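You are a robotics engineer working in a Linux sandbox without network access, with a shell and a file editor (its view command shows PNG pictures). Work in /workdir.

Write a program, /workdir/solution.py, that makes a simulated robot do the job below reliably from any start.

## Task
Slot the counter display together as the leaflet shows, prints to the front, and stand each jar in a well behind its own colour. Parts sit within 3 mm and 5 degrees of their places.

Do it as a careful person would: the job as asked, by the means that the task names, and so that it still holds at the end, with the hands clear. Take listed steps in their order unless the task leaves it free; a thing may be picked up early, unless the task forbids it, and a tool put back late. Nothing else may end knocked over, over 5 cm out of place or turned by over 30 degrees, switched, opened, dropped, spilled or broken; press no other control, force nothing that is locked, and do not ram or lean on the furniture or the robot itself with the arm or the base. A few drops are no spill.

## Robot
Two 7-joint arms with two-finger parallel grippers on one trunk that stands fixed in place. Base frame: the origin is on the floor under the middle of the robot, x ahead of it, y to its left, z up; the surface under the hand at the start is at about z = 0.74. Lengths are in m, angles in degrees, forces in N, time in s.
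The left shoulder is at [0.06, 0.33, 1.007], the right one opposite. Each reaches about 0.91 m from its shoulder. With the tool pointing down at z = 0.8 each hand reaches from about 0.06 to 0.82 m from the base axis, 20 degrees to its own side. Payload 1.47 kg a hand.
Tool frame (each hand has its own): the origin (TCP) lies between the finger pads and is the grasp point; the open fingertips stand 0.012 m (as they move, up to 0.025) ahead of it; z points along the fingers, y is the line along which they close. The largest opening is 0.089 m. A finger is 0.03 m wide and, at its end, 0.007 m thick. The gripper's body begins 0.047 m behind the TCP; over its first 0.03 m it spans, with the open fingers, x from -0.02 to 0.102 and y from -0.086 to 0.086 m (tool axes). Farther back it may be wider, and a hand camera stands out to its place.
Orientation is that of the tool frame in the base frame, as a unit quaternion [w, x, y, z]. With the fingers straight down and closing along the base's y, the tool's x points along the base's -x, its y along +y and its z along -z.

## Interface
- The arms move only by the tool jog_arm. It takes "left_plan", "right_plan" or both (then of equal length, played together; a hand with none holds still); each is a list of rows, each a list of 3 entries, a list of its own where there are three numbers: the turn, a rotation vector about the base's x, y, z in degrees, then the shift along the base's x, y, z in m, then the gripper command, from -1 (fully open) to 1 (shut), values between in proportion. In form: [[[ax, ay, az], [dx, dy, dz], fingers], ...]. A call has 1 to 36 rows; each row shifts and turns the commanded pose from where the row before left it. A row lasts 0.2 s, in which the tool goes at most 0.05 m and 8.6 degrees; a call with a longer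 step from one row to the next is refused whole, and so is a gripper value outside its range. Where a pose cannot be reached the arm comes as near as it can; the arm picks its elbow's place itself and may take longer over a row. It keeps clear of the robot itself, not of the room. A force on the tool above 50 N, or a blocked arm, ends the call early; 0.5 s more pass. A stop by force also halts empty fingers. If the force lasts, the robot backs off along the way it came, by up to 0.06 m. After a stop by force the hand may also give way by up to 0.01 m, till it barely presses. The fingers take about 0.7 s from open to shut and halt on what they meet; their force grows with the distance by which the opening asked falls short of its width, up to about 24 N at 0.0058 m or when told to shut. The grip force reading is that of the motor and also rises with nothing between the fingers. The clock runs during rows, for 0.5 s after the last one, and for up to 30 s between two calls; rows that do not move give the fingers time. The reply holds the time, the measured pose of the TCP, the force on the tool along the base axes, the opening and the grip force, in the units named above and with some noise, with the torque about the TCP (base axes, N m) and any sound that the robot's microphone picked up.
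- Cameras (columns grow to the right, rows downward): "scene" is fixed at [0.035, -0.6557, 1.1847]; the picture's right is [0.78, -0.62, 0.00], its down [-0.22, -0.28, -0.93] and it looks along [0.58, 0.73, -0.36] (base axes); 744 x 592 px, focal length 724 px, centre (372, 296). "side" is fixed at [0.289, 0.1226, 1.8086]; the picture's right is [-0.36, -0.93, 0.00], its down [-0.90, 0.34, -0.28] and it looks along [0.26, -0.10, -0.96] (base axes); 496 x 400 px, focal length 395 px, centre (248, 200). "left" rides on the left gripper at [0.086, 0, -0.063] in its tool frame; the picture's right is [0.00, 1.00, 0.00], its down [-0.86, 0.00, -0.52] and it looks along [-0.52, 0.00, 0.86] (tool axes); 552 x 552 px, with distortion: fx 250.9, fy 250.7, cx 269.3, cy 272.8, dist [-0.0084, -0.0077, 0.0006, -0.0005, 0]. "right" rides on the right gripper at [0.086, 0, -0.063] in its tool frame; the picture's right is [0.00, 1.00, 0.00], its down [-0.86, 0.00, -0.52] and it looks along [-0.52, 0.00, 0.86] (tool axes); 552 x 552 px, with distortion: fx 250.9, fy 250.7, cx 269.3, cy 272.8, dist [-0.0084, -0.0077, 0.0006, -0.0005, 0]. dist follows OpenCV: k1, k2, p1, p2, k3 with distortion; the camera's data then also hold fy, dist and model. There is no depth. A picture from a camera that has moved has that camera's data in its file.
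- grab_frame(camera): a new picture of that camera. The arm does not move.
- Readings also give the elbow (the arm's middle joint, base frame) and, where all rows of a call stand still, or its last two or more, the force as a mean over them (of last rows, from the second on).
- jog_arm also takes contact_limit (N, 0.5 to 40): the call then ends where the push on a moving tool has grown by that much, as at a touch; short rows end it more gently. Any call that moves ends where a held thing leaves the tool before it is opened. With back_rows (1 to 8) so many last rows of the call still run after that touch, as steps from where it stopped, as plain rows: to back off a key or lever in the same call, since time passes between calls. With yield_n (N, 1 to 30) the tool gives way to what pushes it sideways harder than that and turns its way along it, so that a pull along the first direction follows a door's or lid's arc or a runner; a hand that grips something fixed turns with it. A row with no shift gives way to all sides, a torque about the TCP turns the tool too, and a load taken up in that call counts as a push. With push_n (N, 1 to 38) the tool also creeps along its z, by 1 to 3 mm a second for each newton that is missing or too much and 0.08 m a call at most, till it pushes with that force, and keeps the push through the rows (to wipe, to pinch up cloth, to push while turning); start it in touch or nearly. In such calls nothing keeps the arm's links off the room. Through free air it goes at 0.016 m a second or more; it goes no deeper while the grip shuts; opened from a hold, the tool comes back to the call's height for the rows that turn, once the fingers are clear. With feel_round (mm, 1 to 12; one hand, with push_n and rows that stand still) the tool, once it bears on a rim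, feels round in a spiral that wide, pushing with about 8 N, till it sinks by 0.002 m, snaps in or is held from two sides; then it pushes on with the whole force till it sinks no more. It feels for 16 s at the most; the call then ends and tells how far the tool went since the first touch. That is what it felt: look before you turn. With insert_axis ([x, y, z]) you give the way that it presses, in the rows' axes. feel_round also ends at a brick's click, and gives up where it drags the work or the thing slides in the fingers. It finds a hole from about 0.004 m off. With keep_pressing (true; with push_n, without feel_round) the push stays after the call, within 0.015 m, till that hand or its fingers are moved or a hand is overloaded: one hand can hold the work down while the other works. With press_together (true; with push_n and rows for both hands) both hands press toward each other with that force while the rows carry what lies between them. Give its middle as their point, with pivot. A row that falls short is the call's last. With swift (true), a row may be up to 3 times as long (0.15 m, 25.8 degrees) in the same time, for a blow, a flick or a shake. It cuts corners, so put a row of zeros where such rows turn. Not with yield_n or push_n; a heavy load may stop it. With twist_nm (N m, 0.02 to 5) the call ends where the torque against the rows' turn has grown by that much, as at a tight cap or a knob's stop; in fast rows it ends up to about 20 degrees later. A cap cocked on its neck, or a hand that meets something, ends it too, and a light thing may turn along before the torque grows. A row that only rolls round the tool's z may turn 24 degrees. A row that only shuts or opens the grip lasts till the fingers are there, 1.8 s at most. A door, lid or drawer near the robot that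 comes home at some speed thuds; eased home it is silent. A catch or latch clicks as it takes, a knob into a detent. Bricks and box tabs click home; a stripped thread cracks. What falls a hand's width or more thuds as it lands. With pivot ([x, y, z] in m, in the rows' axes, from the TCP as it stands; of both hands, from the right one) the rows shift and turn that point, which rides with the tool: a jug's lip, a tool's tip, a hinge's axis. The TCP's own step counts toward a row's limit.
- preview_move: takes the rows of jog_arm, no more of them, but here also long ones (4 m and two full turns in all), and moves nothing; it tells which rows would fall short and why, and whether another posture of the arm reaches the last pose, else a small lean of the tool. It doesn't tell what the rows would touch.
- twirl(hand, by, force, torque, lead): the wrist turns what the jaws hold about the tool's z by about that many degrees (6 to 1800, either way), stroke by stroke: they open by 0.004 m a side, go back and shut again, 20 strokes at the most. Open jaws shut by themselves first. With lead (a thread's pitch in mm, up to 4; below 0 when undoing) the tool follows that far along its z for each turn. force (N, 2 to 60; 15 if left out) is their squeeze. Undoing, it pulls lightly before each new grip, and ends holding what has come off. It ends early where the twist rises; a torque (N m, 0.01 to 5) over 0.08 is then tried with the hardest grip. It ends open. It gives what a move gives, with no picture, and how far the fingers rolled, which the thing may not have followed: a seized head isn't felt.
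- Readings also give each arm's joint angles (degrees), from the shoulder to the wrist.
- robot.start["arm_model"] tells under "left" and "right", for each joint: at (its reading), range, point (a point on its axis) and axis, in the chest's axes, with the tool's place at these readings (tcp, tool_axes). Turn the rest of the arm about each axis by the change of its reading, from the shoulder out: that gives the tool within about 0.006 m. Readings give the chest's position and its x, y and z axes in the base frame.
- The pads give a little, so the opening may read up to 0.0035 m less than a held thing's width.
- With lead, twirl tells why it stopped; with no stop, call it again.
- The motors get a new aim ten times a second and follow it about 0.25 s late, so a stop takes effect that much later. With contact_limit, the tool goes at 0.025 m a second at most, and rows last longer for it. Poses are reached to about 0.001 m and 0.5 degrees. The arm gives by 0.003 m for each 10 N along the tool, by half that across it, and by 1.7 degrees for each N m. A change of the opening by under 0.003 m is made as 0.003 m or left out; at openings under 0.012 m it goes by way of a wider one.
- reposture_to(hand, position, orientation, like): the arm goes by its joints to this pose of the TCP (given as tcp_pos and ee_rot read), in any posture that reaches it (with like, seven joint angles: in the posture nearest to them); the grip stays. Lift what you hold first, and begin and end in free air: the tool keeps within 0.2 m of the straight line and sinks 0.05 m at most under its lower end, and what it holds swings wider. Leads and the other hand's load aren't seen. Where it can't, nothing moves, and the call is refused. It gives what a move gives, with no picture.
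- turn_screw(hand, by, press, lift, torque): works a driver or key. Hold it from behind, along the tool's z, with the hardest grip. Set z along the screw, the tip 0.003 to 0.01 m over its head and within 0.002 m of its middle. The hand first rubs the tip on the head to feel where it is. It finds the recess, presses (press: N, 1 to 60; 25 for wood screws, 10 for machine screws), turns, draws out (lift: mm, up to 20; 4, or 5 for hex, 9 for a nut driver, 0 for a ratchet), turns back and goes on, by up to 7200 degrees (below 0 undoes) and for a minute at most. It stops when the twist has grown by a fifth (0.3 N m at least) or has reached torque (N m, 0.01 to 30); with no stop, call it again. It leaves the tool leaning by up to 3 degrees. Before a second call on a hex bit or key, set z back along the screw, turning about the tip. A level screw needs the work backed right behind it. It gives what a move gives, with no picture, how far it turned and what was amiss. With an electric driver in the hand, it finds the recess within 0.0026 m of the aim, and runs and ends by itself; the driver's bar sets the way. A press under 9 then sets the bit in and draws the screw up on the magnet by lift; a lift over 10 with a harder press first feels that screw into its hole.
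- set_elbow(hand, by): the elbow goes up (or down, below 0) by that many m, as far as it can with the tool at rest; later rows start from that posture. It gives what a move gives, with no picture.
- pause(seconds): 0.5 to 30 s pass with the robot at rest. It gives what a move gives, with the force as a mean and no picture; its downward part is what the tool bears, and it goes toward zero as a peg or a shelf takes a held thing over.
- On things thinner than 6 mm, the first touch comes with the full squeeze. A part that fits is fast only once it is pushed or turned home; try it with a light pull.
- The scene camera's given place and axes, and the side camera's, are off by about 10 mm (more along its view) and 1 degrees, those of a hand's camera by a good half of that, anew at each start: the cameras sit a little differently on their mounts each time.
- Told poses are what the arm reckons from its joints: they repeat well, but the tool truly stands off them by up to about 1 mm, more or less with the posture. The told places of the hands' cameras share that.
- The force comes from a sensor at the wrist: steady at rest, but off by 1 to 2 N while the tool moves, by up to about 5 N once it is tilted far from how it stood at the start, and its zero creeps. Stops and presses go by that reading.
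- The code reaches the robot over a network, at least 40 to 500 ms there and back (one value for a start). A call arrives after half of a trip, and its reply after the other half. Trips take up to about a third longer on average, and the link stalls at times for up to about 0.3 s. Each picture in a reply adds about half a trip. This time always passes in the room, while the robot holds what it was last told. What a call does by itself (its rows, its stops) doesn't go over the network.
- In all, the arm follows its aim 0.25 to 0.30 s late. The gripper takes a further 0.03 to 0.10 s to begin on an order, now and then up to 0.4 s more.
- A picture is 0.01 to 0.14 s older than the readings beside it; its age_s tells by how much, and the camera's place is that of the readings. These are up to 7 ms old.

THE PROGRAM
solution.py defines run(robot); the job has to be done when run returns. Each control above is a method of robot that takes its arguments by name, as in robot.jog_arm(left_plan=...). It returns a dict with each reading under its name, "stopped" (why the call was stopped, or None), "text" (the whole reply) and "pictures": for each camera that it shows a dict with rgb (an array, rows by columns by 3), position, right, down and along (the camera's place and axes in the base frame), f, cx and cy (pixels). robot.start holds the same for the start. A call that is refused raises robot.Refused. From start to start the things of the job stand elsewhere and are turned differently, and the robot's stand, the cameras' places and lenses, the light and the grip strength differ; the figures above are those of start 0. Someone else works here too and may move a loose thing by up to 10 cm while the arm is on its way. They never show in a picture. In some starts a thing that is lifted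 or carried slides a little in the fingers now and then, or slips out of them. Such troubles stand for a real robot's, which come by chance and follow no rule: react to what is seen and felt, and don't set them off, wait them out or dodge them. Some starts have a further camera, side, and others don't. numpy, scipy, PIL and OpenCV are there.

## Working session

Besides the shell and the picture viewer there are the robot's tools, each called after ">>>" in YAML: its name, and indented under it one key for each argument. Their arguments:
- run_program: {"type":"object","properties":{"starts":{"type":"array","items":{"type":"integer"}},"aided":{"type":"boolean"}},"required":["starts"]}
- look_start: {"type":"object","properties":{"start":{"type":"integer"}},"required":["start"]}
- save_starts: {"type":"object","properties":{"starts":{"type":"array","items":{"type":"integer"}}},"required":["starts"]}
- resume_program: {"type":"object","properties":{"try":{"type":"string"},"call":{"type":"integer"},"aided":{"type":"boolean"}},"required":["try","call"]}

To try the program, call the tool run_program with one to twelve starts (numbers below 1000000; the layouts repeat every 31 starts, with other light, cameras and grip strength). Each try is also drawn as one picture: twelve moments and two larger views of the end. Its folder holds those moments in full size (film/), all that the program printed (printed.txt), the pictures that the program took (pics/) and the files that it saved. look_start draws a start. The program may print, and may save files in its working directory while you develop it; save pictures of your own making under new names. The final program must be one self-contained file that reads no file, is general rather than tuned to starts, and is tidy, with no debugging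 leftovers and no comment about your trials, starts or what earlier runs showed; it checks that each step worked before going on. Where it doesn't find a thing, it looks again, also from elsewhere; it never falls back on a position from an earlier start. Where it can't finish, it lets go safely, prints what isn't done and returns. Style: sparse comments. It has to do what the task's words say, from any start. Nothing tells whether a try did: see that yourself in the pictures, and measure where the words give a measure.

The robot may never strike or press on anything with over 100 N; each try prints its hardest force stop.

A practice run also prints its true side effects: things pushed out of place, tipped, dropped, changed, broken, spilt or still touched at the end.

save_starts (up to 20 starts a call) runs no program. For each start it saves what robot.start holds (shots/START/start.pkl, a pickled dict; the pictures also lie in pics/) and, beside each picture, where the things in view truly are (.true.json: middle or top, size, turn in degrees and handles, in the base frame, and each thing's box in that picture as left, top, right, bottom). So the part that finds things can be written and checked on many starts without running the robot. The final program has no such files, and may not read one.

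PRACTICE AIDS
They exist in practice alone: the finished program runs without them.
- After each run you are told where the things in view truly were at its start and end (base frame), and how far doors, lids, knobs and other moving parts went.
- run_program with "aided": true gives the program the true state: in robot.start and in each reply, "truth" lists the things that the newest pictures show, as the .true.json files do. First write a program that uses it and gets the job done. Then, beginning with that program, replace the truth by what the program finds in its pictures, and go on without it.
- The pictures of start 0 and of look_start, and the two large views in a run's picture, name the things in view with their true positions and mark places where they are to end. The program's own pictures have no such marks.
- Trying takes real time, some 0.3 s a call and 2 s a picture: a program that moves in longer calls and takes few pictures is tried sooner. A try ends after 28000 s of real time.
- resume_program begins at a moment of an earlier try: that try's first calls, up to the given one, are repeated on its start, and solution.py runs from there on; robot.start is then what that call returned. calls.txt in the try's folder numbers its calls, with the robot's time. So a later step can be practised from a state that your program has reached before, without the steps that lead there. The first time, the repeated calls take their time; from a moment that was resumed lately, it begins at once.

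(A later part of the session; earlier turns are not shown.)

```bash
cd /workdir && cat src/a_shapes.py src/b_vision.py
```

```text
"""Slots the counter display together and stocks it. Lengths are in mm, angles in degrees."""
import functools
import itertools
from collections import namedtuple

import cv2
import numpy as np
from scipy.spatial.transform import Rotation

X, Y, Z = np.eye(3)
DARK, PRINT, WHITE, TOP = range(4)
HUES = {"pine": 138, "lemon": 50, "rose": 330, "lake": 222}
BASE_THICK, GROOVE_DEPTH, SPAN = 20.0, 14.0, 110.0
DECK_THICK, WELL_DEPTH, WELLS = 15.0, 11.0, (78.0, 26.0, -26.0, -78.0)
JAR_RADIUS, JAR_HEIGHT, CAP_HEIGHT = 18.0, 57.0, 13.0


class Trouble(Exception):
    """A step did not work out."""


def pose(p=(0, 0, 0), turn=(0, 0, 0)):
    T = np.eye(4)
    T[:3, :3] = cv2.Rodrigues(np.radians(np.array(turn, float)))[0]
    T[:3, 3] = p
    return T


def inv(T):
    return np.linalg.inv(T)


def apply(T, points):
    return np.asarray(points, float) @ T[:3, :3].T + T[:3, 3]


def shifted(T, d):
    return pose(d) @ T


def turn_of(R):
    return Rotation.from_matrix(R[:3, :3]).as_rotvec(degrees=True)


def offset(A, B):
    """Shift and turn, in A's axes, that lead from A to B."""
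    D = inv(A) @ B
    return np.r_[D[:3, 3], turn_of(D)]


def unit(v):
    return v / np.maximum(np.linalg.norm(v, axis=-1, keepdims=True), 1e-9)


def box(x, y, z, frame=np.eye(4)):
    lo, hi = np.sort([x, y, z], axis=1).T
    return frame @ pose((lo + hi) / 2), (hi - lo) / 2


def mirrored(half):
    return half + [(-u, v) for u, v in half[::-1]]


def rectangle(u, v, du, dv):
    return [(u - du, v - dv), (u + du, v - dv), (u + du, v + dv), (u - du, v + dv)]


def circle(u, v, r, n=28):
    return [(u + r * np.cos(a), v + r * np.sin(a)) for a in np.arange(n) * 2 * np.pi / n]


def skin(boxes, step):
    """Points on the surfaces of boxes."""
    points = []
    for T, half in boxes:
        axes = [np.linspace(-h, h, int(np.ceil(2 * h / step)) + 1) for h in half]
        grid = np.stack(np.meshgrid(*axes), -1).reshape(-1, 3)
        points.append(apply(T, grid[(np.abs(grid) >= half - 1e-6).any(1)]))
    return np.vstack(points)


class Shape:
    """Edges to look for, each between two faces, and boxes that fill the solid."""

    def __init__(self, boxes):
        self.boxes = boxes
        self.points = skin(boxes, 9)
        self.rows = np.zeros((0, 22))

    def edge(self, a, b, face_a, face_b):
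        """A face is (normal, direction into it, tone, width)."""
        length = np.linalg.norm(b - a)
        n = max(2, int(length / 4))
        faces = np.hstack([*face_a, *face_b])
        rows = [np.r_[a + (b - a) * (k + 0.7) / (n + 0.4), (b - a) / length, faces] for k in range(n)]
        self.rows = np.vstack([self.rows, rows])

    def prism(self, outline, u, v, depth, tones, wall=WHITE, flat=False):
        """The outline runs anticlockwise round the solid in (u, v) and is drawn out along u x v."""
        w = np.cross(u, v)
        corners = [a * u + b * v for a, b in outline]
        thick = depth[1] - depth[0]
        sides = []
        for a, b in zip(corners, corners[1:] + corners[:1]):
            along, length = unit(b - a), np.linalg.norm(b - a)
            normal = np.cross(along, w)
            tone = TOP if wall == WHITE and normal[2] > 0.5 else wall
            sides.append((a, along, normal, tone, length))
            for d, sign, cap in zip(depth, (-1, 1), tones):
                if cap is None or length < 4.5 and len(corners) < 28:
                    continue
                other = (sign * w, normal, wall, 10) if flat else (normal, -sign * w, tone, thick)
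                self.edge(a + d * w, b + d * w, (sign * w, -normal, cap, 10), other)
        for (_, t0, n0, tone0, l0), (a, t1, n1, tone1, l1) in zip(sides[-1:] + sides, sides):
            if not flat and None not in tones and t0 @ t1 < 0.9:
                self.edge(a + depth[0] * w, a + depth[1] * w, (n0, -t0, tone0, l0), (n1, t1, tone1, l1))
        return self


def base_shape():
    shape = Shape([box((-93.3, 96.7), (-130, 130), (-BASE_THICK, 0))])
    shape.prism(rectangle(1.7, 0, 95, 130), X, Y, (-BASE_THICK, 0), (None, PRINT), DARK)
    for y in (SPAN, -SPAN):
        shape.prism(rectangle(0, y, 86.1, 4)[::-1], X, Y, (-GROOVE_DEPTH, 0), (None, PRINT), DARK)
    shape.prism([(-47.1, -11), (-47.1, 11), (-61.8, 0)], X, Y, (0, 0), (None, TOP), PRINT, flat=True)
    return shape


def side_shape():
    outline = [(-84, 0), (84, 0), (84, 134), (73.5, 134), (71, 131.5), (71, 54), (65, 54), (65, 86.5),
               (62.5, 89), (47, 89), (47, 99), (44, 102), (26, 102), (23, 99), (23, 89), (7.5, 89),
               (5, 86.5), (5, 54), (-1, 54), (-1, 86.5), (-3.5, 89), (-11, 89), (-11, 44), (-26.5, 44),
               (-26.5, 54), (-29.5, 57), (-47.5, 57), (-50.5, 54), (-50.5, 44), (-65, 44), (-67.5, 41.5),
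               (-67.5, 28.5), (-73.5, 28.5), (-73.5, 41.5), (-76, 44), (-84, 44)]
    columns = [(-84, 84, 28.5), (-84, -73.5, 44), (-67.5, 84, 44), (-50.5, -26.5, 57), (-11, 84, 54),
               (-11, -1, 89), (5, 65, 89), (23, 47, 102), (71, 84, 134)]
    shape = Shape([box((a, b), (-2.5, 2.5), (0, top)) for a, b, top in columns])
    return shape.prism(outline, X, Z, (-2.5, 2.5), (PRINT, PRINT))


def cross_shape(height, slot, face=PRINT, ear=0):
    half = [(104.5, 0), (107, 2.5), (107, slot), (113, slot), (113, 2.5), (115.5, 0), (125, 0), (125, height + ear)]
    spans = [(-107, 107, 0, height), (-125, 125, slot, height), (113, 125, 0, height), (-125, -113, 0, height)]
    if ear:
        half += [(105, height + ear), (101, height + ear - 4), (101, height)]
        spans += [(101, 125, height, height + ear), (-125, -101, height, height + ear)]
    shape = Shape([box((-2.5, 2.5), (a, b), (lo, hi)) for a, b, lo, hi in spans])
    shape.prism(mirrored(half), Y, Z, (-2.5, 2.5), (face, WHITE))
    if face == WHITE:
        for y in WELLS:
            shape.prism(rectangle(y, 21.5, 23, 13.5)[::-1], Y, Z, (-2.5, -2.5), (WHITE, None), PRINT, flat=True)
    return shape


def arch(y):
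    return 91 - 20 * (y / 100) ** 2


def header_shape():
    boxes = [box((-2.5, 2.5), (y - 10, y + 10), (16, arch(abs(y) + 2) - 0.5)) for y in range(-90, 91, 20)]
    boxes += [box((x, 2 * x), (y - 9, y + 9), (0, 26)) for x in (-3, 3) for y in (-61, 61)]
    outline = [(-100, 16), (100, 16)] + [(y, arch(y)) for y in range(100, -101, -20)]
    shape = Shape(boxes).prism(outline, Y, Z, (-2.5, 2.5), (PRINT, WHITE))
    for y in (-61, 61):
        shape.prism(rectangle(y, 13, 9, 13), Y, Z, (-6, -6), (WHITE, None), PRINT, flat=True)
    return shape


def deck_shape():
    shape = Shape([box((-27, 27), (-125, 125), (0, DECK_THICK))])
    shape.prism(rectangle(0, 0, 27, 125), X, Y, (0, DECK_THICK), (WHITE, TOP))
    for hole in [rectangle(0, y, 12.5, 3) for y in (SPAN, -SPAN)] + [circle(0, y, 19.7, 14) for y in WELLS]:
        shape.prism(hole[::-1], X, Y, (DECK_THICK, DECK_THICK), (None, TOP), DARK, flat=True)
    return shape


def jar_shape():
    c, s = JAR_RADIUS * np.cos(np.pi / 8), JAR_RADIUS * np.sin(np.pi / 8)
    return Shape([box((-c, c), (-s, s), (0, JAR_HEIGHT), pose(turn=(0, 0, a))) for a in (0, 45, 90, 135)])


def finger_reach(opening):
    """How far the fingertips stand ahead of the TCP."""
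    return 24.7 - 13 * (max(0.0, opening - 30) / 59) ** 2


def gripper_boxes(opening):
    """The hand in its tool frame; the camera comes last."""
    tip, gap = finger_reach(opening), opening / 2
    knuckle = np.array([np.interp(opening, (0, 44, 89), v) for v in ((54, 73, 87), (-36, -47, -66))])
    boxes = [box((-23, 23), (-55, 55), (-43, -70)), box((-32, 32), (-54, 54), (-70, -110)),
             box((-38, 38), (-50, 50), (-110, -175)), box((-42, 42), (-42, 42), (-175, -280)),
             box((-61, -32), (-22, 22), (-80, -118))]
    for s in (1, -1):
        boxes += [box((-16, 16), (s * gap, s * (gap + 7)), (tip, tip - 12)),
                  box((-16, 16), (s * gap, s * (gap + 14)), (tip - 12, tip - 40)),
                  box((-15, 15), (s * (gap + 1), s * (gap + 18)), (tip - 40, -45))]
        joint = np.array([gap + 17, tip - 38])
        d = knuckle - joint
        frame = pose((0, s * joint[0], joint[1]), (np.degrees(np.arctan2(d[1], s * d[0])), 0, 0))
        boxes += [box((-8, 8), (0, np.linalg.norm(d)), (0, -12 * s), frame),
                  box((-8, 8), (s * 40, s * knuckle[0]), (knuckle[1], knuckle[1] - 10))]
    return boxes + [box((-14, 14), (-14, 14), (2, -26), pose((86, 0, -63), (0, -31, 0)))]


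SHAPES = {"base": base_shape(), "side": side_shape(), "deck": deck_shape(), "header": header_shape(),
          "back": cross_shape(153.5, 40, ear=11.5), "riser": cross_shape(89, 40),
          "front": cross_shape(44, 14.5, WHITE), "jar": jar_shape()}


class Thing:
    def __init__(self, kind, T, colour=None):
        self.kind, self.T, self.colour = kind, T, colour
        self.shape = SHAPES[kind]
        self.placed = False

    def boxes(self):
        return [(self.T @ T, half) for T, half in self.shape.boxes]


NOMINAL_MOUNT = pose((86, 0, -63), (0, -31.1, 0)) @ pose(turn=(0, 0, 90))


def hidden(points, eye, boxes):
    """Whether a box stands between each point and the eye."""
    out = np.zeros(len(points), bool)
    if not len(points):
        return out
    rays = points - eye
    centres = np.array([T[:3, 3] for T, _ in boxes]) - eye
    radii = np.linalg.norm([half for _, half in boxes], axis=1)
    along = np.clip(centres @ rays.T / (rays ** 2).sum(1), 0, 1)
    nearest = np.linalg.norm(along[..., None] * rays - centres[:, None], axis=2).min(1)
    for T, half in itertools.compress(boxes, nearest < radii):
        o = (eye - T[:3, 3]) @ T[:3, :3]
        d = rays @ T[:3, :3] + 1e-9
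        a, b = (-half - o) / d, (half - o) / d
        enter, leave = np.minimum(a, b).max(1), np.maximum(a, b).min(1)
        out |= (enter < leave) & (enter < 1) & (leave > 0)
    return out


def sample(image, px):
    m = px.reshape(-1, 2).astype(np.float32)
    n = len(m)
    m = np.vstack([m, np.zeros((-n % 512 or 512, 2), np.float32)]).reshape(-1, 512, 2)
    values = cv2.remap(image, m[..., 0], m[..., 1], cv2.INTER_LINEAR, borderMode=cv2.BORDER_REPLICATE)
    return values.reshape(-1, *image.shape[2:])[:n].reshape(px.shape[:-1] + image.shape[2:])


def hue_match(rgb, colour):
    """Chroma where the hue is that of the colour, else zero."""
    hsv = cv2.cvtColor(rgb.astype(np.float32), cv2.COLOR_RGB2HSV)
    away = np.abs((hsv[..., 0] - HUES[colour] + 180) % 360 - 180)
    return np.clip((34 - away) / 16, 0, 1) * hsv[..., 1] * hsv[..., 2]


class View:
    """A hand camera's picture. `hands` are boxes of the grippers that may stand in it."""

    def __init__(self, picture, tool, mount, hands):
        self.tool, self.mount, self.hands = tool, mount, hands
        self.error = np.eye(4)
        self.f = np.array([picture["f"], picture.get("fy", picture["f"])])
        self.centre = np.array([picture["cx"], picture["cy"]]) - 0.5
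        self.dist = picture.get("dist", np.zeros(5))
        rgb = cv2.GaussianBlur(picture["rgb"].astype(np.float32), (0, 0), 0.6)
        self.rgb = rgb * (220 / max(60.0, np.percentile(rgb.mean(2), 99)))
        self.size = np.array(rgb.shape[1::-1])
        self.layers = {}

    @property
    def camera(self):
        return self.tool @ self.error @ self.mount.T

    def layer(self, name):
        if name not in self.layers:
            r, g, b = cv2.split(self.rgb)
            if name == "white":
                self.layers[name] = self.rgb.min(2)
            elif name == "teal":
                self.layers[name] = 0.7 * g + 0.3 * b - r
            elif name == "bright":
                self.layers[name] = g
            else:
                self.layers[name] = hue_match(self.rgb, name)
        return self.layers[name]

    def project(self, points):
        P = apply(inv(self.camera), points)
        x, y = np.moveaxis(np.clip(P[..., :2] / np.maximum(P[..., 2:], 1), -2, 2), -1, 0)
        k1, k2, p1, p2, k3 = self.dist
        r = x * x + y * y
        s = 1 + r * (k1 + r * (k2 + r * k3))
        bent = np.stack([x * s + 2 * p1 * x * y + p2 * (r + 2 * x * x),
                         y * s + 2 * p2 * x * y + p1 * (r + 2 * y * y)], -1)
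        return np.where(P[..., 2:] > 10, bent * self.f + self.centre, -1e3)

    def inside(self, px, margin=4):
        return ((px > margin) & (px < self.size - 1 - margin)).all(-1)

    def on_plane(self, px, z):
        K = np.array([[self.f[0], 0, self.centre[0]], [0, self.f[1], self.centre[1]], [0, 0, 1]])
        n = cv2.undistortPoints(np.array(px, float).reshape(-1, 1, 2), K, np.array(self.dist))[:, 0]
        rays = np.c_[n, np.ones(len(n))] @ self.camera[:3, :3].T
        eye = self.camera[:3, 3]
        return eye + rays * (z - eye[2]) / rays[:, 2:]


def solid_edges(thing, eye, focal):
    """Edge points that face the eye: place, tangent, the side on which a layer is higher, that layer, a lift."""
    rows = thing.shape.rows
    P, sight = rows[:, :3], eye - rows[:, :3]
    reach = np.linalg.norm(sight, axis=1)
    across = unit(np.cross(rows[:, 3:6], sight))
    faces = []
    for f in (rows[:, 6:14], rows[:, 14:22]):
        width = np.abs((f[:, 3:6] * across).sum(1)) * f[:, 7] * focal / reach
        faces.append(((f[:, :3] * sight).sum(1) > 0, width > 1.8, f[:, 6]))
    (seen_a, wide_a, tone_a), (seen_b, wide_b, tone_b) = faces
    both = seen_a & seen_b
    use_a = np.where(both, tone_a > tone_b, seen_a)
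    face = np.where(use_a[:, None], rows[:, 6:14], rows[:, 14:22])
    keep = np.where(both, wide_a & wide_b & (tone_a != tone_b), seen_a & wide_a | seen_b & wide_b)
    keep &= (face[:, 6] > DARK) & (face[:, 2] > -0.5)
    layer = np.where(face[:, 6] >= WHITE, "white", np.where(both, "bright", "teal"))
    return P[keep], rows[keep, 3:6], face[keep, 3:6], layer[keep], (face[:, 3:6] * 0.6 + face[:, :3] * 0.3)[keep]


def jar_edges(thing, eye):
    bearing, reach = np.arctan2(eye[1], eye[0]), max(np.hypot(*eye[:2]), JAR_RADIUS + 0.01)
    limb = np.arccos(JAR_RADIUS / reach)
    rows = []
    for a in np.linspace(-np.pi, np.pi, 48, endpoint=False):
        out = np.array([np.cos(bearing + a), np.sin(bearing + a), 0])
        near, above = abs(a) < limb, eye[2] > JAR_HEIGHT
        if near != above:
            rows.append((JAR_RADIUS * out + JAR_HEIGHT * Z, np.cross(Z, out), -out if above else -Z, thing.colour, out))
        if abs(a) < limb - 0.3:
            rows.append((JAR_RADIUS * out + (JAR_HEIGHT - CAP_HEIGHT) * Z, np.cross(Z, out), Z, thing.colour, out))
    for a in (limb, -limb) if limb > 0.6 else ():
        out = np.array([np.cos(bearing + a), np.sin(bearing + a), 0])
        for z in np.arange(6, JAR_HEIGHT - 1, 2.0):
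            if z > JAR_HEIGHT - CAP_HEIGHT + 1 or z < 12:
                rows.append((JAR_RADIUS * out + z * Z, Z, -out, thing.colour, out))
            elif 15 < z < 38:
                rows.append((JAR_RADIUS * out + z * Z, Z, -out, "white", out))
    if not rows:
        return np.zeros((0, 3)), np.zeros((0, 3)), np.zeros((0, 3)), np.array([], str), np.zeros((0, 3))
    return tuple(np.array(column) for column in zip(*rows))


class Edges:
    """The edge points of a thing that a view should show."""

    def __init__(self, view, thing, things):
        self.view, self.thing = view, thing
        eye = view.camera[:3, 3]
        local = apply(inv(thing.T), eye)
        P, along, high, layer, lift = (jar_edges(thing, local) if thing.kind == "jar"
                                       else solid_edges(thing, local, view.f[0]))
        px = view.project(apply(thing.T, P))
        keep = view.inside(px)
        blockers = view.hands + [b for t in {thing, *things} for b in t.boxes()]
        keep[keep] = ~hidden(apply(thing.T, (P + lift)[keep]), eye, blockers)
        px = px[keep]
        self.P, self.layer = P[keep], layer[keep]
        tangent = unit(view.project(apply(thing.T, self.P + 0.1 * along[keep])) - px)
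        normal = tangent[:, ::-1] * (1, -1)
        side = view.project(apply(thing.T, self.P + 0.1 * high[keep])) - px
        self.normal = normal * np.sign((normal * side).sum(1))[:, None]

    def read(self, px):
        """The layers at pixels px[..., point, 2]."""
        values = np.zeros(px.shape[:-1], np.float32)
        for name in set(self.layer):
            values[..., self.layer == name] = sample(self.view.layer(name), px[..., self.layer == name, :])
        return values

    def scores(self, poses, width, count=150):
        """How well the edges show for each pose, from -0.5 to 1."""
        pick = np.unique(np.linspace(0, len(self.P) - 1, count).astype(int))
        px = self.view.project(np.einsum("kij,nj->kni", poses[:, :3, :3], self.P[pick]) + poses[:, None, :3, 3])
        rise = np.zeros(px.shape[:-1], np.float32)
        for name in set(self.layer[pick]):
            these = self.layer[pick] == name
            image = cv2.GaussianBlur(self.view.layer(name), (0, 0), 0.5 * width)
            step = width * self.normal[pick][these]
            rise[:, these] = sample(image, px[:, these] + step) - sample(image, px[:, these] - step)
        return (np.clip(rise / 25, -0.5, 1) * self.view.inside(px)).mean(1)

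    def find(self, span):
        """Looks across each edge for the step in its layer."""
        px = self.view.project(apply(self.thing.T, self.P))
        steps = np.arange(-span - 1.5, span + 1.6, 0.5)
        line = px + steps[:, None, None] * self.normal
        beside = self.normal[:, ::-1] * (0.8, -0.8)
        profile = (self.read(line - beside) + self.read(line) + self.read(line + beside)) / 3
        slope, at = profile[4:] - profile[:-4], steps[2:-2]
        left, mid, right = slope[:-2], slope[1:-1], slope[2:]
        merit = np.where((mid >= left) & (mid > right), np.minimum(mid, 60), 0)
        k = (merit * np.exp(-0.7 * (at[1:-1, None] / span) ** 2)).argmax(0)
        n = np.arange(len(px))
        left, mid, right = left[k, n], mid[k, n], right[k, n]
        shift = at[1:-1][k] + 0.25 * (right - left) / np.maximum(2 * mid - left - right, 1e-3)
        self.weight = np.clip((merit[k, n] - 5) / 12, 0, 1)
        self.found = px + np.where(self.weight > 0, shift, 0)[:, None] * self.normal

    def misses(self):
        return ((self.view.project(apply(self.thing.T, self.P)) - self.found) * self.normal).sum(1)

    def slopes(self, frame):
        """Change of the misses as the points shift and turn with a frame."""
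        world = apply(self.thing.T, self.P)
        camera = self.view.camera
        P = apply(inv(camera), world)
        n = self.normal * self.view.f / P[:, 2:]
        pull = np.c_[n, -(n * P[:, :2]).sum(1) / P[:, 2]] @ camera[:3, :3].T @ frame[:3, :3]
        return np.c_[pull, np.radians(np.cross(apply(inv(frame), world), pull))]


class Mount:
    def __init__(self):
        self.T = NOMINAL_MOUNT.copy()


def fit(views, targets, things, spans=(4, 2.5, 1.5), arm_error=None, mounts=(), priors=None):
    """Moves things, and cameras if asked, till the edges match.

    targets maps each thing to how far it may be off in its own axes (None: it stays).
    Returns for each the share of its edge points that were found, and their number.
    """
    free = [(t, "T", np.array(s, float)) for t, s in targets.items() if s is not None]
    free += [(m, "T", np.array([7, 7, 7, 0.7, 0.7, 0.7])) for m in mounts]
    free += [(v, "error", np.array(arm_error, float)) for v in views if arm_error is not None]
    start = [np.eye(4) if key == "error" else (priors or {}).get(item, item.T) for item, key, _ in free]
    column = {item: slice(6 * i, 6 * i + 6) for i, (item, _, _) in enumerate(free)}
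    stiffness = np.hstack([np.maximum(s, 1e-3) ** -2.0 for _, _, s in free] or [[]])
    for span in spans:
        sets = [e for e in (Edges(v, t, things) for v in views for t in targets) if len(e.P)]
        for e in sets:
            e.find(span)
        for _ in range(4 if free else 0):
            H = np.diag(stiffness)
            g = stiffness * np.hstack([offset(T, getattr(item, key)) for T, (item, key, _) in zip(start, free)])
            for e in sets:
                J = np.zeros((len(e.P), len(g)))
                for item, frame, sign in ((e.thing, e.thing.T, 1), (e.view.mount, e.view.camera, -1),
                                          (e.view, e.view.tool @ e.view.error, -1)):
                    if item in column:
                        J[:, column[item]] = sign * e.slopes(frame)
                r = e.misses()
                w = e.weight / (1 + (r / (0.3 * span)) ** 2) / (0.5 + 0.2 * span) ** 2
                H += J.T @ (J * w[:, None])
                g += J.T @ (w * r)
            step = -np.linalg.solve(H, g)
            for item, key, _ in free:
                d = step[column[item]]
                setattr(item, key, getattr(item, key) @ pose(d[:3], d[3:]))
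    result = {}
    for thing in targets:
        hits = np.hstack([(e.weight > 0.2) & (np.abs(e.misses()) < 1) for e in sets if e.thing is thing] or [[]])
        result[thing] = (hits.mean() if len(hits) else 0.0, len(hits))
    return result


def nearby(T, ranges, about=(0, 0, 0)):
    """Poses round T. ranges maps an axis (0-2 shift, 3-5 turn) to (extent, step)."""
    axes = [np.arange(-ranges[i][0], ranges[i][0] + 1e-6, ranges[i][1]) if i in ranges else [0.0] for i in range(6)]
    d = np.stack(np.meshgrid(*axes), -1).reshape(-1, 6)
    D = np.tile(np.eye(4), (len(d), 1, 1))
    D[:, :3, :3] = Rotation.from_rotvec(d[:, 3:], degrees=True).as_matrix()
    D[:, :3, 3] = d[:, :3]
    return T @ pose(about) @ D @ inv(pose(about))


def search(views, thing, things, poses, width, count=150):
    """Moves the thing to the pose at which its edges show best."""
    sets = [e for e in (Edges(v, thing, things) for v in views) if len(e.P) > 8]
    if not sets:
        return 0.0
    chunks = np.array_split(poses, 1 + len(poses) // 3000)
    total = np.average([np.hstack([e.scores(c, width, count) for c in chunks]) for e in sets], 0,
                       [np.sqrt(len(e.P)) for e in sets])
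    thing.T = poses[total.argmax()]
    return total.max()


def sweep(views, thing, rests, centre, extent, count=6, cell=2.0):
    """Likely poses of a thing round a centre, from its outline seen from above. rests are ways it may stand."""
    pad = 86
    nx, ny = (int(e / cell) for e in extent)
    grid = np.stack(np.meshgrid(centre[0] + cell * np.arange(-nx - pad, nx + pad + 1),
                                centre[1] + cell * np.arange(-ny - pad, ny + pad + 1), indexing="ij"), -1)
    maps = {}

    def layer_at(name, z):
        if (name, z) not in maps:
            points = np.dstack([grid, np.full(grid.shape[:2], z)])[::2, ::2]
            stack = []
            for view in views:
                px = cv2.resize(view.project(points).astype(np.float32), None, fx=2, fy=2)
                px = (px[:-1, :-1] + px[1:, 1:]) / 2
                values = cv2.remap(view.layer(name), px[..., 0], px[..., 1], cv2.INTER_LINEAR)
                stack.append(np.where(view.inside(px), values, np.nan))
            maps[name, z] = np.array(stack, np.float32)
        return maps[name, z]

    def window(stack, p):
        i, j = np.round(p[:2] / cell).astype(int) + pad
        return stack[:, i:i + 2 * nx + 1, j:j + 2 * ny + 1]

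    scores = []
    for rest in rests:
        eye = apply(inv(rest), (0, 0, 1e4))
        P, _, high, layer, _ = jar_edges(thing, eye) if thing.kind == "jar" else solid_edges(thing, eye, 1e4)
        P, high = apply(rest, P), unit(high @ rest[:3, :3].T * (1, 1, 0))
        total, seen = 0, 0
        picks = np.unique(np.linspace(0, len(P) - 1, 64).astype(int))
        for i in picks:
            stack = layer_at(layer[i], 4 * round(P[i, 2] / 4))
            rise = window(stack, P[i] + 2.4 * high[i]) - window(stack, P[i] - 3 * high[i])
            valid = np.isfinite(rise)
            total = total + np.where(valid, np.clip(rise / 40, -0.5, 1), 0).sum(0)
            seen = seen + valid.sum(0)
        scores.append(total / (seen + 0.7 * len(picks)))
    best, which = np.max(scores, 0), np.argmax(scores, 0)
    found = []
    for _ in range(count):
        i, j = np.unravel_index(best.argmax(), best.shape)
        if best[i, j] < 0.1:
            break
        found.append(shifted(rests[which[i, j]], (*grid[i + pad, j + pad], 0)))
        along = 25 if thing.kind not in ("jar", "side") else 7
        across = 25 if thing.kind == "side" else 7
        best[max(0, i - across):i + across + 1, max(0, j - along):j + along + 1] = -1
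    return found
```

```bash
cd /workdir && cat src/c_motion.py src/d_grasps.py
```

```text
class Arm:
    """Joint model of one arm, in radians."""

    def __init__(self, model, chest):
        self.at, self.limits = np.radians(model["at"]), np.radians(model["range"])
        self.limits[5, 0] = np.radians(12)  # keeps the wrist from flipping over
        self.points = np.array(model["point"]) * 1e3 + chest
        self.axes = unit(np.array(model["axis"]))
        self.tool = pose(np.array(model["tcp"]) * 1e3 + chest, turn_of(np.array(model["tool_axes"]).T))
        self.shoulder, elbow, wrist = self.points[[1, 3, 5]]
        self.length = np.linalg.norm(elbow - self.shoulder) + np.linalg.norm(wrist - elbow)
        local = apply(inv(self.tool), wrist)
        self.back, self.aside = -local[2], np.hypot(*local[:2])

    def spare(self, T):
        """How much further the wrist could stretch."""
        s = (self.shoulder - T[:3, 3]) @ T[:3, :3]
        return self.length - np.hypot(s[2] + self.back, np.hypot(*s[:2]) - self.aside)

    def frames(self, q):
        F, points, axes = np.eye(4), [], []
        for point, axis, angle in zip(self.points, self.axes, q - self.at):
            points.append(apply(F, point))
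            axes.append(F[:3, :3] @ axis)
            step = pose(turn=np.degrees(angle) * axis)
            step[:3, 3] = point - step[:3, :3] @ point
            F = F @ step
        return F @ self.tool, np.array(points), np.array(axes)

    def solve(self, T, seed=None):
        """Joint angles with the elbow up, or None. The last joint may lie past its range."""
        q = seed
        if seed is None:
            d = T[:3, 3] - self.back * T[:3, 2] - self.shoulder
            q = np.array([np.arctan2(d[1], d[0]) * self.axes[0, 2], 0.3, 0, 1.6, 0, 1.2, 0])
            F, _, axes = self.frames(q)
            q[6] = np.arctan2(np.cross(F[:3, 1], T[:3, 1]) @ axes[6], F[:3, 1] @ T[:3, 1])
        for i in range(50):
            F, points, axes = self.frames(q)
            miss = np.r_[T[:3, 3] - F[:3, 3], 250 * cv2.Rodrigues(T[:3, :3] @ F[:3, :3].T)[0].ravel()]
            if (i > 5 or seed is not None) and np.linalg.norm(miss) < 0.5:
                if seed is None:
                    q[6] = (q[6] + np.pi) % (2 * np.pi) - np.pi
                return q
            J = np.vstack([np.cross(axes, F[:3, 3] - points).T, 250 * axes.T])
            inverse = J.T @ np.linalg.inv(J @ J.T + 30 * np.eye(6))
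            pull = -q * (0, 0, 0.5, 0, 0.05, 0, 0) * (i < 12 and seed is None)
            step = inverse @ miss + pull - inverse @ (J @ pull)
            q = q + step / max(1, np.abs(step).max() / 0.4)
        return None

    def margin(self, q):
        """Degrees to the nearest joint limit."""
        return -180 if q is None else np.degrees(np.min([q - self.limits[:, 0], self.limits[:, 1] - q]))

    def follow(self, poses, q):
        """Joint angles along poses, or None where they come near a limit."""
        postures, least = [], min(4, self.margin(self.solve(poses[0], q)) - 1)
        for T in poses:
            q = self.solve(T, q)
            if q is None or self.margin(q) < least:
                return None
            postures.append(q)
        return postures

    def link_boxes(self, q):
        points = self.frames(q)[1]
        return [rod(points[a], points[b], r) for a, b, r in ((1, 3, 60), (3, 5, 52), (5, 6, 45))]

    def link_points(self, q):
        return skin(self.link_boxes(q)[1:], 36)


def rod(a, b, radius):
    return box((-radius, radius), (-radius, radius), (-radius, np.linalg.norm(b - a) + radius), facing(a, b - a, Y + 0.1))


def facing(p, z, y):
    """The frame at p with this z, and its y as near to the given one as can be."""
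    T = pose(p)
    T[:3, 2] = unit(np.array(z, float))
    T[:3, 0] = unit(np.cross(y, T[:3, 2]))
    T[:3, 1] = np.cross(T[:3, 2], T[:3, 0])
    return T


def between(A, B, share):
    T = pose(turn=share * turn_of(B @ inv(A))) @ A
    T[:3, 3] = A[:3, 3] + share * (B[:3, 3] - A[:3, 3])
    return T


def gap(A, B):
    """Distance and angle between two poses."""
    d = offset(A, B)
    return np.linalg.norm(d[:3]), np.linalg.norm(d[3:])


def trace(poses, step=15, turn=6):
    out = [poses[0]]
    for A, B in zip(poses, poses[1:]):
        n = max(1, int(np.ceil(np.max(np.divide(gap(A, B), (step, turn))))))
        out += [between(A, B, k / n) for k in range(1, n + 1)]
    return out


@functools.lru_cache(None)
def gripper_points(opening):
    boxes = gripper_boxes(opening)
    return np.vstack([skin(boxes[:5], 11), skin(boxes[5:], 6)])


class Room:
    """Obstacles, for measuring clearances."""

    FAR = 24.0

    def __init__(self, things=(), boxes=(), floor=-np.inf):
        self.floor = floor
        solids = [(b, False) for thing in things if thing.kind != "jar" for b in thing.boxes()]
        solids += [(box((-JAR_RADIUS, JAR_RADIUS), (-JAR_RADIUS, JAR_RADIUS), (0, JAR_HEIGHT), thing.T), True)
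                   for thing in things if thing.kind == "jar"]
        self.solids = solids + [(b, False) for b in boxes]
        centres = np.array([T[:3, 3] for (T, _), _ in self.solids]).reshape(-1, 3)
        spreads = np.array([np.abs(T[:3, :3]) @ half for (T, half), _ in self.solids]).reshape(-1, 3)
        self.low, self.high = centres - spreads, centres + spreads

    def clearance(self, points, floor=True):
        """Least distance of the points from anything, below zero inside it, FAR at most."""
        P = np.ascontiguousarray(points.T)
        low, high = P.min(1), P.max(1)
        least = min(self.FAR, low[2] - self.floor) if floor else self.FAR
        apart = np.maximum(self.low - high, low - self.high).max(1)
        for k in np.argsort(apart):
            if apart[k] >= least or least < -3:
                break
            near = P[:, P[2] < self.high[k, 2] + max(least, 0)]
            if near.size:
                (T, half), is_round = self.solids[k]
                d = np.abs(T[:3, :3].T @ (near - T[:3, 3:]))
                d = np.array([np.hypot(d[0], d[1]), d[2]]) - half[1:, None] if is_round else d - half[:, None]
                depth = d.max(0).min()
                if depth < least:
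                    least = min(least, depth if depth < 0 else np.sqrt((np.maximum(d, 0) ** 2).sum(0).min()))
        return least


def route(arm, room, points, start, goal, need=14.0, spare=3.0):
    """The shortest clear way up, across and down for the points that ride with the tool, or None."""
    ends = [(T, min(need, room.clearance(apply(T, points)) - 1)) for T in (start, goal)]
    spare = min(spare, arm.spare(start) - 0.1, arm.spare(goal) - 0.1)

    def clear(T):
        limit = min(c + 0.3 * max(0, np.linalg.norm((T - E)[:2, 3]) - 10) for E, c in ends)
        return arm.spare(T) >= spare and room.clearance(apply(T, points)) >= min(need, limit)

    def over(T, z, back):
        return shifted(T, (-back, 0, max(0, z - T[2, 3])))

    low = min(start[2, 3], goal[2, 3])
    ways = [[start, goal]]
    for rise, back in itertools.product((0, 15, 30, 50, 75, 100, 130, 170, 220, 280), (0, 20, 60, 140)):
        a, b = over(start, low + rise, back), over(goal, low + rise, back)
        ways.append([start, a, b, goal])
        if back:
            ways += [[start, over(start, low + rise, 0), b, goal], [start, a, over(goal, low + rise, 0), goal],
                     [start, over(start, low + rise, 0), a, b, over(goal, low + rise, 0), goal]]
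    ways.sort(key=lambda way: sum(np.linalg.norm((A - B)[:3, 3]) for A, B in zip(way, way[1:])) + len(way))
    known = {}

    def leg_clear(A, B):
        key = A.tobytes(), B.tobytes()
        if key not in known:
            steps = trace([A, B])
            known[key] = all(clear(steps[k]) for k in np.argsort(np.arange(len(steps)) % 4, kind="stable"))
        return known[key]

    for way in ways:
        if all(arm.spare(T) >= spare for T in way) and all(leg_clear(A, B) for A, B in zip(way, way[1:])):
            return [B for A, B in zip(way, way[1:]) if max(gap(A, B)) > 0.01]
    return None


class Hand:
    def __init__(self, robot, name, readings):
        self.robot, self.name, self.readings = robot, name, readings
        self.side = 1 if name == "left" else -1
        self.arm = Arm(robot.start["arm_model"][name], np.array(robot.start["chest position"]) * 1e3)
        self.mount, self.other = Mount(), None
        self.aim, self.grip = self.T, -1.0
        self.held, self.grasp = None, None

    def read(self, what):
        return np.array(self.readings[f"{self.name}_{what}"], float)

    @property
    def T(self):
        w, x, y, z = self.read("ee_rot")
        return pose(self.read("tcp_pos") * 1e3, Rotation.from_quat([x, y, z, w]).as_rotvec(degrees=True))

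    @property
    def opening(self):
        return float(self.read("opening")) * 1e3

    @property
    def joints(self):
        return np.radians(self.read("joint angles"))

    def boxes(self):
        T = self.T
        return [(T @ B, half) for B, half in gripper_boxes(self.opening)]

    def bulk(self):
        """Boxes round the hand and its arm, with some room to spare."""
        return [(T, half + 12) for T, half in self.boxes() + self.arm.link_boxes(self.joints)]

    def points(self):
        points = gripper_points(round(self.opening))
        return np.vstack([points, apply(self.grasp, self.held.shape.points)]) if self.held else points

    def take(self, reply):
        self.readings.update({k: v for k, v in reply.items() if k.startswith(("left_", "right_"))})
        if self.held:
            self.held.T = self.T @ self.grasp
        return reply["stopped"]

    def rows(self, poses):
        return [[turn_of(B @ inv(A)).tolist(), ((B - A)[:3, 3] / 1e3).tolist(), self.grip]
                for A, B in zip(poses, poses[1:])]

    def can(self, way):
        rows = self.rows(trace([self.aim, *way], 400, 60))
        return "fall short" not in self.robot.preview_move(**{self.name + "_plan": rows})["text"]

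    def move(self, way, step=30, touch=None):
        """Goes through poses at step mm a row. Returns whether it got there without a stop."""
        poses = [self.aim]
        for T in way:
            poses += trace([poses[-1], T], step, min(7.5, step))[1:] + [T]
        poses.pop()
        options = {"contact_limit": touch} if touch else {}
        for k in range(0, len(poses) - 1, 36):
            part = poses[k:k + 37]
            stopped = self.take(self.robot.jog_arm(**{self.name + "_plan": self.rows(part)}, **options))
            distance, angle = gap(self.T, part[-1])
            if stopped or distance > 4 or angle > 2:
                self.aim = self.T
                return False
            self.aim = part[-1]
        return True

    def open(self, width, wait=True):
        self.grip = float(np.clip(1 - 2 * width / 88.8, -1, 1))
        if width:
            self.held = None
        if wait:
            self.take(self.robot.jog_arm(**{self.name + "_plan": self.rows([self.aim] * 3)}))

    def ready(self, roll):
        """A pose out of the way, with the last joint near this angle, and its posture."""
        q = self.arm.solve(facing((370, 410 * self.side, 1090), -Z, Y))
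        q[6] = np.clip(roll, -2.6, 2.6)
        return self.arm.frames(q)[0], q

    def reposture(self, T, q):
        x, y, z, w = Rotation.from_matrix(T[:3, :3]).as_quat()
        try:
            stopped = self.take(self.robot.reposture_to(hand=self.name, position=(T[:3, 3] / 1e3).tolist(),
                                                        orientation=[w, x, y, z], like=np.degrees(q).tolist()))
        except self.robot.Refused:
            return False
        self.aim = self.T if stopped or gap(self.T, T)[0] > 2 else T
        return not stopped

    def look(self):
        picture = self.robot.grab_frame(camera=self.name)["pictures"][self.name]
        axes = np.array([picture["right"], picture["down"], picture["along"]]).T
        tool = pose(self.T[:3, 3], turn_of(axes @ NOMINAL_MOUNT[:3, :3].T))
        blockers = self.boxes()[:-1] + self.other.boxes() + self.other.arm.link_boxes(self.other.joints)[1:]
        return View(picture, tool, self.mount, blockers)


# closing: the thing's axis that the fingers shut along; mouth, hover: heights over the seat;
# pivot: height in the thing about which it may lean as it goes in
Handling = namedtuple("Handling", "closing width depths openings mouth hover pivot")
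HANDLING = {"side": Handling(Y, 5, (14, 22, 30), (13, 22), 14, 24, None),
            "deck": Handling(X, 54, (8, 11.5), (60, 66, 76), 13, 22, 8),
            "back": Handling(X, 5, (14, 22, 30), (13, 22, 36), 40, 100, 48),
            "riser": Handling(X, 5, (10, 14, 18), (13, 22), 40, 100, None),
            "front": Handling(X, 5, (7, 8.5), (13, 22), 15.5, 54, None),
            "header": Handling(X, 5, (14, 22, 30), (13, 22), 16, 36, 10),
            "jar": Handling(Y, 36, (12, 16, 22), (41, 48, 58), 11, 28, None)}
Grip = namedtuple("Grip", "cost tool depth")
Site = namedtuple("Site", "cost stance opening rise roll")
Plan = namedtuple("Plan", "cost hand thing grip take put")
APPROACH = 22


@functools.lru_cache(None)
def grips(kind):
    """Poses of the tool on a thing, the surest first."""
    shape, how = SHAPES[kind], HANDLING[kind]
    along = X + Y - how.closing
    places = shape.points @ along
    middle = np.average([T[:3, 3] @ along for T, _ in shape.boxes], weights=[h.prod() for _, h in shape.boxes])
    reach = finger_reach(how.width)
    pad = np.stack(np.meshgrid(np.arange(-14, 15, 2), 0, reach - np.arange(1, 34, 2)), -1).reshape(-1, 3)
    stations = {"jar": [0], "side": [15, 25, 35, 45]}.get(kind, np.arange(-84, 85, 21))
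    found = []
    for s, depth, tilt, flip in itertools.product(stations, how.depths, range(-75, 76, 15), (1, -1)):
        if tilt < 0 and kind in ("jar", "side"):
            continue
        z = np.sin(np.radians(tilt)) * along - np.cos(np.radians(tilt)) * Z
        top = shape.points[np.abs(places - s) < 6, 2].max()
        tip = (s + 8 * (kind == "jar") * z @ along) * along + (top - depth) * Z
        tool = facing(tip - reach * z, z, flip * how.closing)
        P = apply(tool, pad)
        area = 4 * np.any([(np.abs(apply(inv(T), P)) <= half).all(1) for T, half in shape.boxes], 0).sum()
        if area > 150:
            found.append(Grip(500 / area + abs(s - middle) / 60 + (tilt / 50) ** 2, tool, depth + 16 * abs(z @ along)))
    return sorted(found, key=lambda grip: grip.cost)


def stances(kind, taking):
    """Ways a thing may stand for the hand, as (cost, its pose in its own frame, least rise)."""
    how = HANDLING[kind]
    if kind == "jar":
        yaws = range(-105, 106, 15) if taking else range(-24, 25, 8)
        return [(abs(a) / 90, pose(turn=(0, 0, a)), 0) for a in yaws]
    found = [(0, np.eye(4), 0)]
    if kind == "deck":
        found.append((0, pose(turn=(0, 0, 180)), 0))
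    for lean in (2, 3.5) if how.pivot else ():
        pivot = pose((0, 0, 4 if taking else how.pivot))
        rise = 0 if taking else max(0, how.mouth - 4 - 1 / np.tan(np.radians(lean)))
        found.append((1.5 * lean, pivot @ pose(turn=(0, -lean, 0)) @ inv(pivot), rise))
    return found


def reach_cost(arm, T, above):
    spare = min(arm.spare(T), arm.spare(shifted(T, above * Z)))
    return np.inf if spare < 2 else max(0, 35 - spare) ** 2 / 400


def best_site(arm, room, thing, T, grip, taking, budget):
    """The cheapest way to take the thing from T, or to leave it there; None if over the budget."""
    how, best = HANDLING[thing.kind], None
    above = grip.depth + APPROACH if taking else how.hover
    options = [(cost + reach_cost(arm, shifted(T @ stance @ grip.tool, rise * Z), above - rise), stance, rise)
               for cost, stance, rise in stances(thing.kind, taking)]
    for cost, stance, least in sorted(options, key=lambda option: option[0]):
        tool = T @ stance @ grip.tool
        if cost >= budget or apply(tool, gripper_points(how.width))[:, 2].min() < room.floor + 2.5:
            break
        itself, q = Room([Thing(thing.kind, T if taking else T @ stance)]), None
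        for opening in how.openings[::-1] if taking else how.openings[:1]:
            points = apply(tool, gripper_points(opening))
            own, rise = itself.clearance(points), least
            fixed = cost + taking * 6 / max(own, 0.1)
            while own >= 1.5 and rise <= (0 if taking else how.mouth - 4) and fixed + rise / 6 < budget:
                clear = room.clearance(points + rise * Z, floor=False)
                if clear >= 1.5 and fixed + rise / 6 + 7 / clear < budget:
                    q = arm.solve(shifted(tool, least * Z)) if q is None else q
                    if arm.margin(q) < 8 or room.clearance(arm.link_points(q)) < 10:
                        break
                    clear = min(clear, *(room.clearance(points + (rise + h) * Z, floor=False) for h in (14, 32)))
                    total = fixed + rise / 6 + 7 / max(clear, 0.1) + max(0, 25 - arm.margin(q)) / 10
                    if clear >= 1.5 and total < budget:
                        best, budget = Site(total, stance, opening, rise, q[6]), total
                rise += max(1.5, 2 - clear)
    return best


def best_plan(hands, choices, seat):
    """Which hand takes which thing, and how. choices pairs each thing with the room round it."""
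    best, budget, patience = None, 30, np.inf
    for grip, hand in itertools.product(grips(choices[0][0].kind), hands):
        thing, room = choices[0]
        put = best_site(hand.arm, room, thing, seat, grip, False, budget - grip.cost - 0.6)
        for thing, room in choices if put else ():
            take = best_site(hand.arm, room, thing, thing.T, grip, True, budget - grip.cost - put.cost)
            cost = take and grip.cost + put.cost + take.cost + 4 * (abs(take.roll - put.roll) > 2.5)
            if take and cost < budget:
                best, budget, patience = Plan(cost, hand, thing, grip, take, put), cost, 40 * cost
        patience -= 1
        if patience < 0:
            break
    return best


def gaze(target, azimuth, elevation, distance, spin):
    """The tool pose whose camera sees the target clear of the fingers."""
    out = pose(turn=(0, 0, azimuth))[:3, :3] @ pose(turn=(0, -elevation, 0))[:3, 0]
    sight = facing(target + distance * out, -out, np.cross(out, Z)) @ pose(turn=(0, 0, spin))
    return sight @ inv(pose(NOMINAL_MOUNT[:3, 3], (0, -17, 0)))
```

```bash
cd /workdir && cat src/e_cell.py
```

```text
TABLE = 740.0
# How far a thing may be off its estimate, in its own axes: standing loose, and once it is in the display
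LOOSE = {"base": (9, 9, 9, 0.3, 0.3, 3), "side": (3, 2, 0.7, 2, 0.3, 1), "deck": (4, 4, 0.7, 0.3, 0.3, 2),
         "jar": (4, 4, 0.7, 0.2, 0.2, 0), **dict.fromkeys(("back", "riser", "front", "header"), (2, 3, 0.7, 0.3, 2, 1))}
FITTED = {"base": None, "side": (0.4, 0.3, 0.2, 1, 0.1, 0.2), "deck": (0.5, 0.7, 0.3, 0.2, 0.3, 0.2),
          "jar": (0.7, 0.7, 0.5, 0.3, 0.3, 0), **dict.fromkeys(("back", "riser", "front", "header"), (0.4, 0.6, 0.3, 0.2, 1, 0.2))}
ARM_ERROR = (0.5, 0.5, 0.5, 0.12, 0.12, 0.12)
PARTS = [("back", None), ("header", None), ("riser", None), ("front", None)] + 2 * [("side", None), ("deck", None)]
PARTS += 2 * [("jar", colour) for colour in HUES]


def overlaps(thing, things):
    points = np.vstack([thing.shape.points, [T[:3, 3] for T, _ in thing.shape.boxes]])
    return Room(things).clearance(apply(thing.T, points)) < -1


def showing(views, thing):
    centre = apply(thing.T, thing.shape.points.mean(0))
    return [v for v in views if v.inside(v.project(centre), -20) and np.linalg.norm(v.camera[:3, 3] - centre) < 560]


def recognise(kind, colour, views, things, rests, centre, extent, count=1):
    """Things of a kind that show round a centre and are not among the known ones, the clearest first."""
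    found = []
    for T in sweep(views, Thing(kind, np.eye(4), colour), rests, centre, extent, 3 + 2 * count):
        thing = Thing(kind, T, colour)
        seen = showing(views, thing)
        length = 0 if kind == "side" else 1
        ranges = {0: (5, 1), 1: (5, 1)} if kind == "jar" else {length: (24, 1.5), 1 - length: (4, 1), 5: (2, 1)}
        if search(seen, thing, things, nearby(T, ranges), 1.8, 100) > 0.2 and not overlaps(thing, things):
            share, points = fit(seen, {thing: LOOSE[kind]}, things)[thing]
            if share > 0.4 and points > 30:
                found.append((share, thing))
    kept = []
    for _, thing in sorted(found, key=lambda pair: -pair[0]):
        if not overlaps(thing, things + kept):
            kept.append(thing)
    return kept[:count]


def label_colours(front, views, things):
    """The colours printed on the front board, in the order of the wells."""
    strength = np.zeros((len(WELLS), len(HUES)))
    blockers = [b for thing in things for b in thing.boxes()]
    for view, (i, y) in itertools.product(views, enumerate(WELLS)):
        P = apply(front.T, [(-3, y + dy, z) for dy in range(-18, 19, 4) for z in range(14, 32, 3)])
        px = view.project(P)
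        px = px[view.inside(px) & ~hidden(P, view.camera[:3, 3], blockers + view.hands)]
        strength[i] += [sample(view.layer(colour), px).sum() for colour in HUES]
    order = max(itertools.permutations(range(len(HUES))), key=lambda p: strength[range(len(WELLS)), p].sum())
    if (strength.argmax(1) != order).any():
        raise Trouble("the colours on the front board can't be read")
    return [list(HUES)[k] for k in order]


class Cell:
    """Both hands, and what is known of the things round them."""

    def __init__(self, robot):
        readings = dict(robot.start)
        self.hands = left, right = [Hand(robot, name, readings) for name in ("left", "right")]
        left.other, right.other = right, left
        self.base, self.things, self.floor = None, [], TABLE + 10
        self.fixtures = [box((330, 1200), (-700, 700), (TABLE, TABLE + 185))]

    def room(self, without=None, boxes=()):
        return Room([t for t in self.things if t is not without], [*self.fixtures, *boxes], self.floor)

    def way(self, hand, start, joints, goal):
        """A clear way that the joints can follow, or None."""
        room = self.room(hand.held, hand.other.bulk())
        if Room(boxes=hand.other.bulk()).clearance(apply(goal, hand.points())) < 5:
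            return None
        way = route(hand.arm, room, hand.points(), start, goal)
        postures = way is not None and hand.arm.follow(trace([start, *way], 50, 15), joints)
        if postures and all(room.clearance(hand.arm.link_points(q)) > 0 for q in postures[1:]):
            return way
        return None

    def glide(self, hand, goal):
        way = self.way(hand, hand.aim, hand.joints, goal)
        if way is None or way and not hand.can(way):
            return False
        if not hand.move(way):
            raise Trouble(f"the {hand.name} hand was stopped on its way")
        return True

    def park(self, hand):
        if not hand.held:
            hand.open(13, wait=False)
        goals = [hand.ready(share * hand.joints[6])[0] for share in (1, 0.6, 0)]
        if gap(hand.T, goals[0])[0] < 20 or any(self.glide(hand, goal) for goal in goals):
            return
        high = shifted(hand.aim, np.clip(goals[0][:3, 3] - hand.aim[:3, 3], (-150, -100, 0), (0, 100, 300)))
        hand.move(route(hand.arm, self.room(hand.held, hand.other.bulk()), hand.points(), hand.aim, high) or [])
        if hand.T[2, 3] < high[2, 3] - 40 or not hand.reposture(*hand.ready(0)):
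            raise Trouble(f"the {hand.name} hand finds no way out")

    def travel(self, hand, goal):
        """Goes there directly, or by way of a fresh posture. Returns whether there was a way."""
        if self.glide(hand, goal):
            return True
        q = hand.arm.solve(goal)
        if hand.arm.margin(q) < 4 or self.way(hand, *hand.ready(q[6]), goal) is None:
            return False
        self.park(hand)
        return hand.reposture(*hand.ready(q[6])) and self.glide(hand, goal)

    def withdraw(self, hand, height):
        """Takes the open fingers off a thing, the way that leaves most room."""
        room = self.room()

        def merit(way):
            steps = trace([hand.aim, *way], 5)[1:]
            return min(min(room.clearance(apply(T, hand.points())), hand.arm.spare(T) + 2) for T in steps)

        back = -hand.aim[:3, 2]
        ways = [[shifted(hand.aim, height * unit(Z + k * back) / max(0.6, unit(Z + k * back)[2]))] for k in (0, 1, 9)]
        hand.move(max(ways, key=lambda way: round(merit(way))), 5, touch=8)

    def fits(self, hand, T, room):
        q = hand.arm.solve(T) if hand.arm.spare(T) > 10 else None
        return (hand.arm.margin(q) > 12 and room.clearance(apply(T, gripper_points(13))) > 16
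                and room.clearance(hand.arm.link_points(q)) > 10)

    def glance(self, hand, target, swing, elevation, spin, distance=360):
        """Views of the target from the front, swung toward the hand's side: one, or none if it can't be had."""
        room = self.room(boxes=hand.other.bulk())
        for higher, further, turn in itertools.product((0, 10, 20), (0, 40), spin + np.array([0, 45, -45, 90, -90])):
            T = gaze(target, 180 - hand.side * swing, min(85, elevation + higher), distance + further, hand.side * turn)
            if self.fits(hand, T, room) and self.travel(hand, T):
                return [hand.look()]
        return []

    def calibrate(self, hand):
        """Finds the base and, from several views of it, how the camera sits on the hand."""
        rests = [pose((0, 0, TABLE + BASE_THICK + dz), (0, 0, a)) for dz in (0, 10, 20) for a in range(-9, 10, 3)]
        for x, y in ((600, 60), (650, -100), (650, 220), (500, 60)):
            if self.base:
                break
            views = self.glance(hand, np.array([x, y, TABLE]), 0, 62, 0, 380)
            for self.base in views and recognise("base", None, views, [], rests, (x, y), (220, 260)):
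                self.things.append(self.base)
        if not self.base:
            raise Trouble("the base is not to be seen")
        views = []
        for angles in ((-5, 50, 0), (-15, 60, 180), (25, 72, 90), (65, 55, 0), (70, 60, 180), (25, 68, 270)):
            for view in self.glance(hand, self.base.T[:3, 3], *angles, 340):
                seen = Thing("base", self.base.T)
                for extent, step, width in ((30, 3, 3), (4, 1, 1.5)):
                    search([view], seen, [], nearby(seen.T, dict.fromkeys(range(3), (extent, step))), width, 100)
                if fit([view], {seen: (5, 5, 5, 1, 1, 1)}, [])[seen][0] > 0.4:
                    view.error = inv(view.tool) @ self.base.T @ inv(seen.T) @ view.tool
                    views.append(view)
            fit(views, {self.base: LOOSE["base"]}, [], (3, 1.5), ARM_ERROR, [hand.mount], {hand.mount: NOMINAL_MOUNT})
        if len(views) < 3:
            raise Trouble(f"the {hand.name} camera can't be set by the base")
        return views

    def rests(self, kind, turn):
        yaws = [0] if kind == "jar" else range(-turn, turn + 1, 3)
        return [self.base.T @ pose((0, 0, -BASE_THICK), (0, 0, a)) @ pose() for a in yaws]

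    def survey(self):
        """Finds the base and every part. Returns the colours on the front board."""
        for hand in self.hands:
            hand.open(13, wait=False)
            hand.move([shifted(hand.T, max(1, 1080 - hand.T[2, 3]) * Z)])
            hand.reposture(*hand.ready(0))
        views = []
        for hand in self.hands:
            views += self.calibrate(hand)
            leaflet = box((0, 120), (-550, 550), (0, 250), self.base.T @ pose((130, 0, -BASE_THICK), (0, 15, 0)))
            self.fixtures[1:] = [leaflet]
            for angles in ((0, 75, 90), (35, 55, 0), (-25, 50, 0)):
                views += self.glance(hand, apply(self.base.T, (-40, 290 * hand.side, 0)), *angles)
            self.park(hand)
        for offer in ((-120, 420), (0, 150), (-200, 100), (0, 450), None):
            missing = self.take_stock(views)
            if not missing:
                break
            if offer is None:
                raise Trouble(f"not found: {missing}")
            for hand in self.hands:
                views += self.glance(hand, apply(self.base.T, (offer[0], offer[1] * hand.side, 0)), 20, 70, 90)
                self.park(hand)
        mounts = [hand.mount for hand in self.hands]
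        fit(views, {t: LOOSE[t.kind] for t in self.things}, self.things, (2.5, 1.5), ARM_ERROR, mounts,
            dict.fromkeys(mounts, NOMINAL_MOUNT))
        self.floor, self.fixtures = self.base.T[2, 3] - BASE_THICK, [leaflet]
        for thing in self.things:
            if thing.kind not in ("base", "deck", "jar"):
                size = (-66, 66), (-12, 12)
                self.fixtures.append(box(*(size if thing.kind == "side" else size[::-1]), (0, 12), thing.T))
        return label_colours(next(t for t in self.things if t.kind == "front"), views, self.things)

    def take_stock(self, views):
        """Adds the parts that show in the views. Returns those still missing."""
        missing = []
        for kind, colour in dict.fromkeys(PARTS):
            count = PARTS.count((kind, colour)) - sum((t.kind, t.colour) == (kind, colour) for t in self.things)
            if count:
                rests = [shifted(T, -T[:3, 3] * (1, 1, 0)) for T in self.rests(kind, 24 if kind == "deck" else 6)]
                found = recognise(kind, colour, views, self.things, rests, apply(self.base.T, (-60, 0, 0)), (210, 480), count)
                self.things += found
                missing += [colour or kind] * (count - len(found))
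        return missing
```

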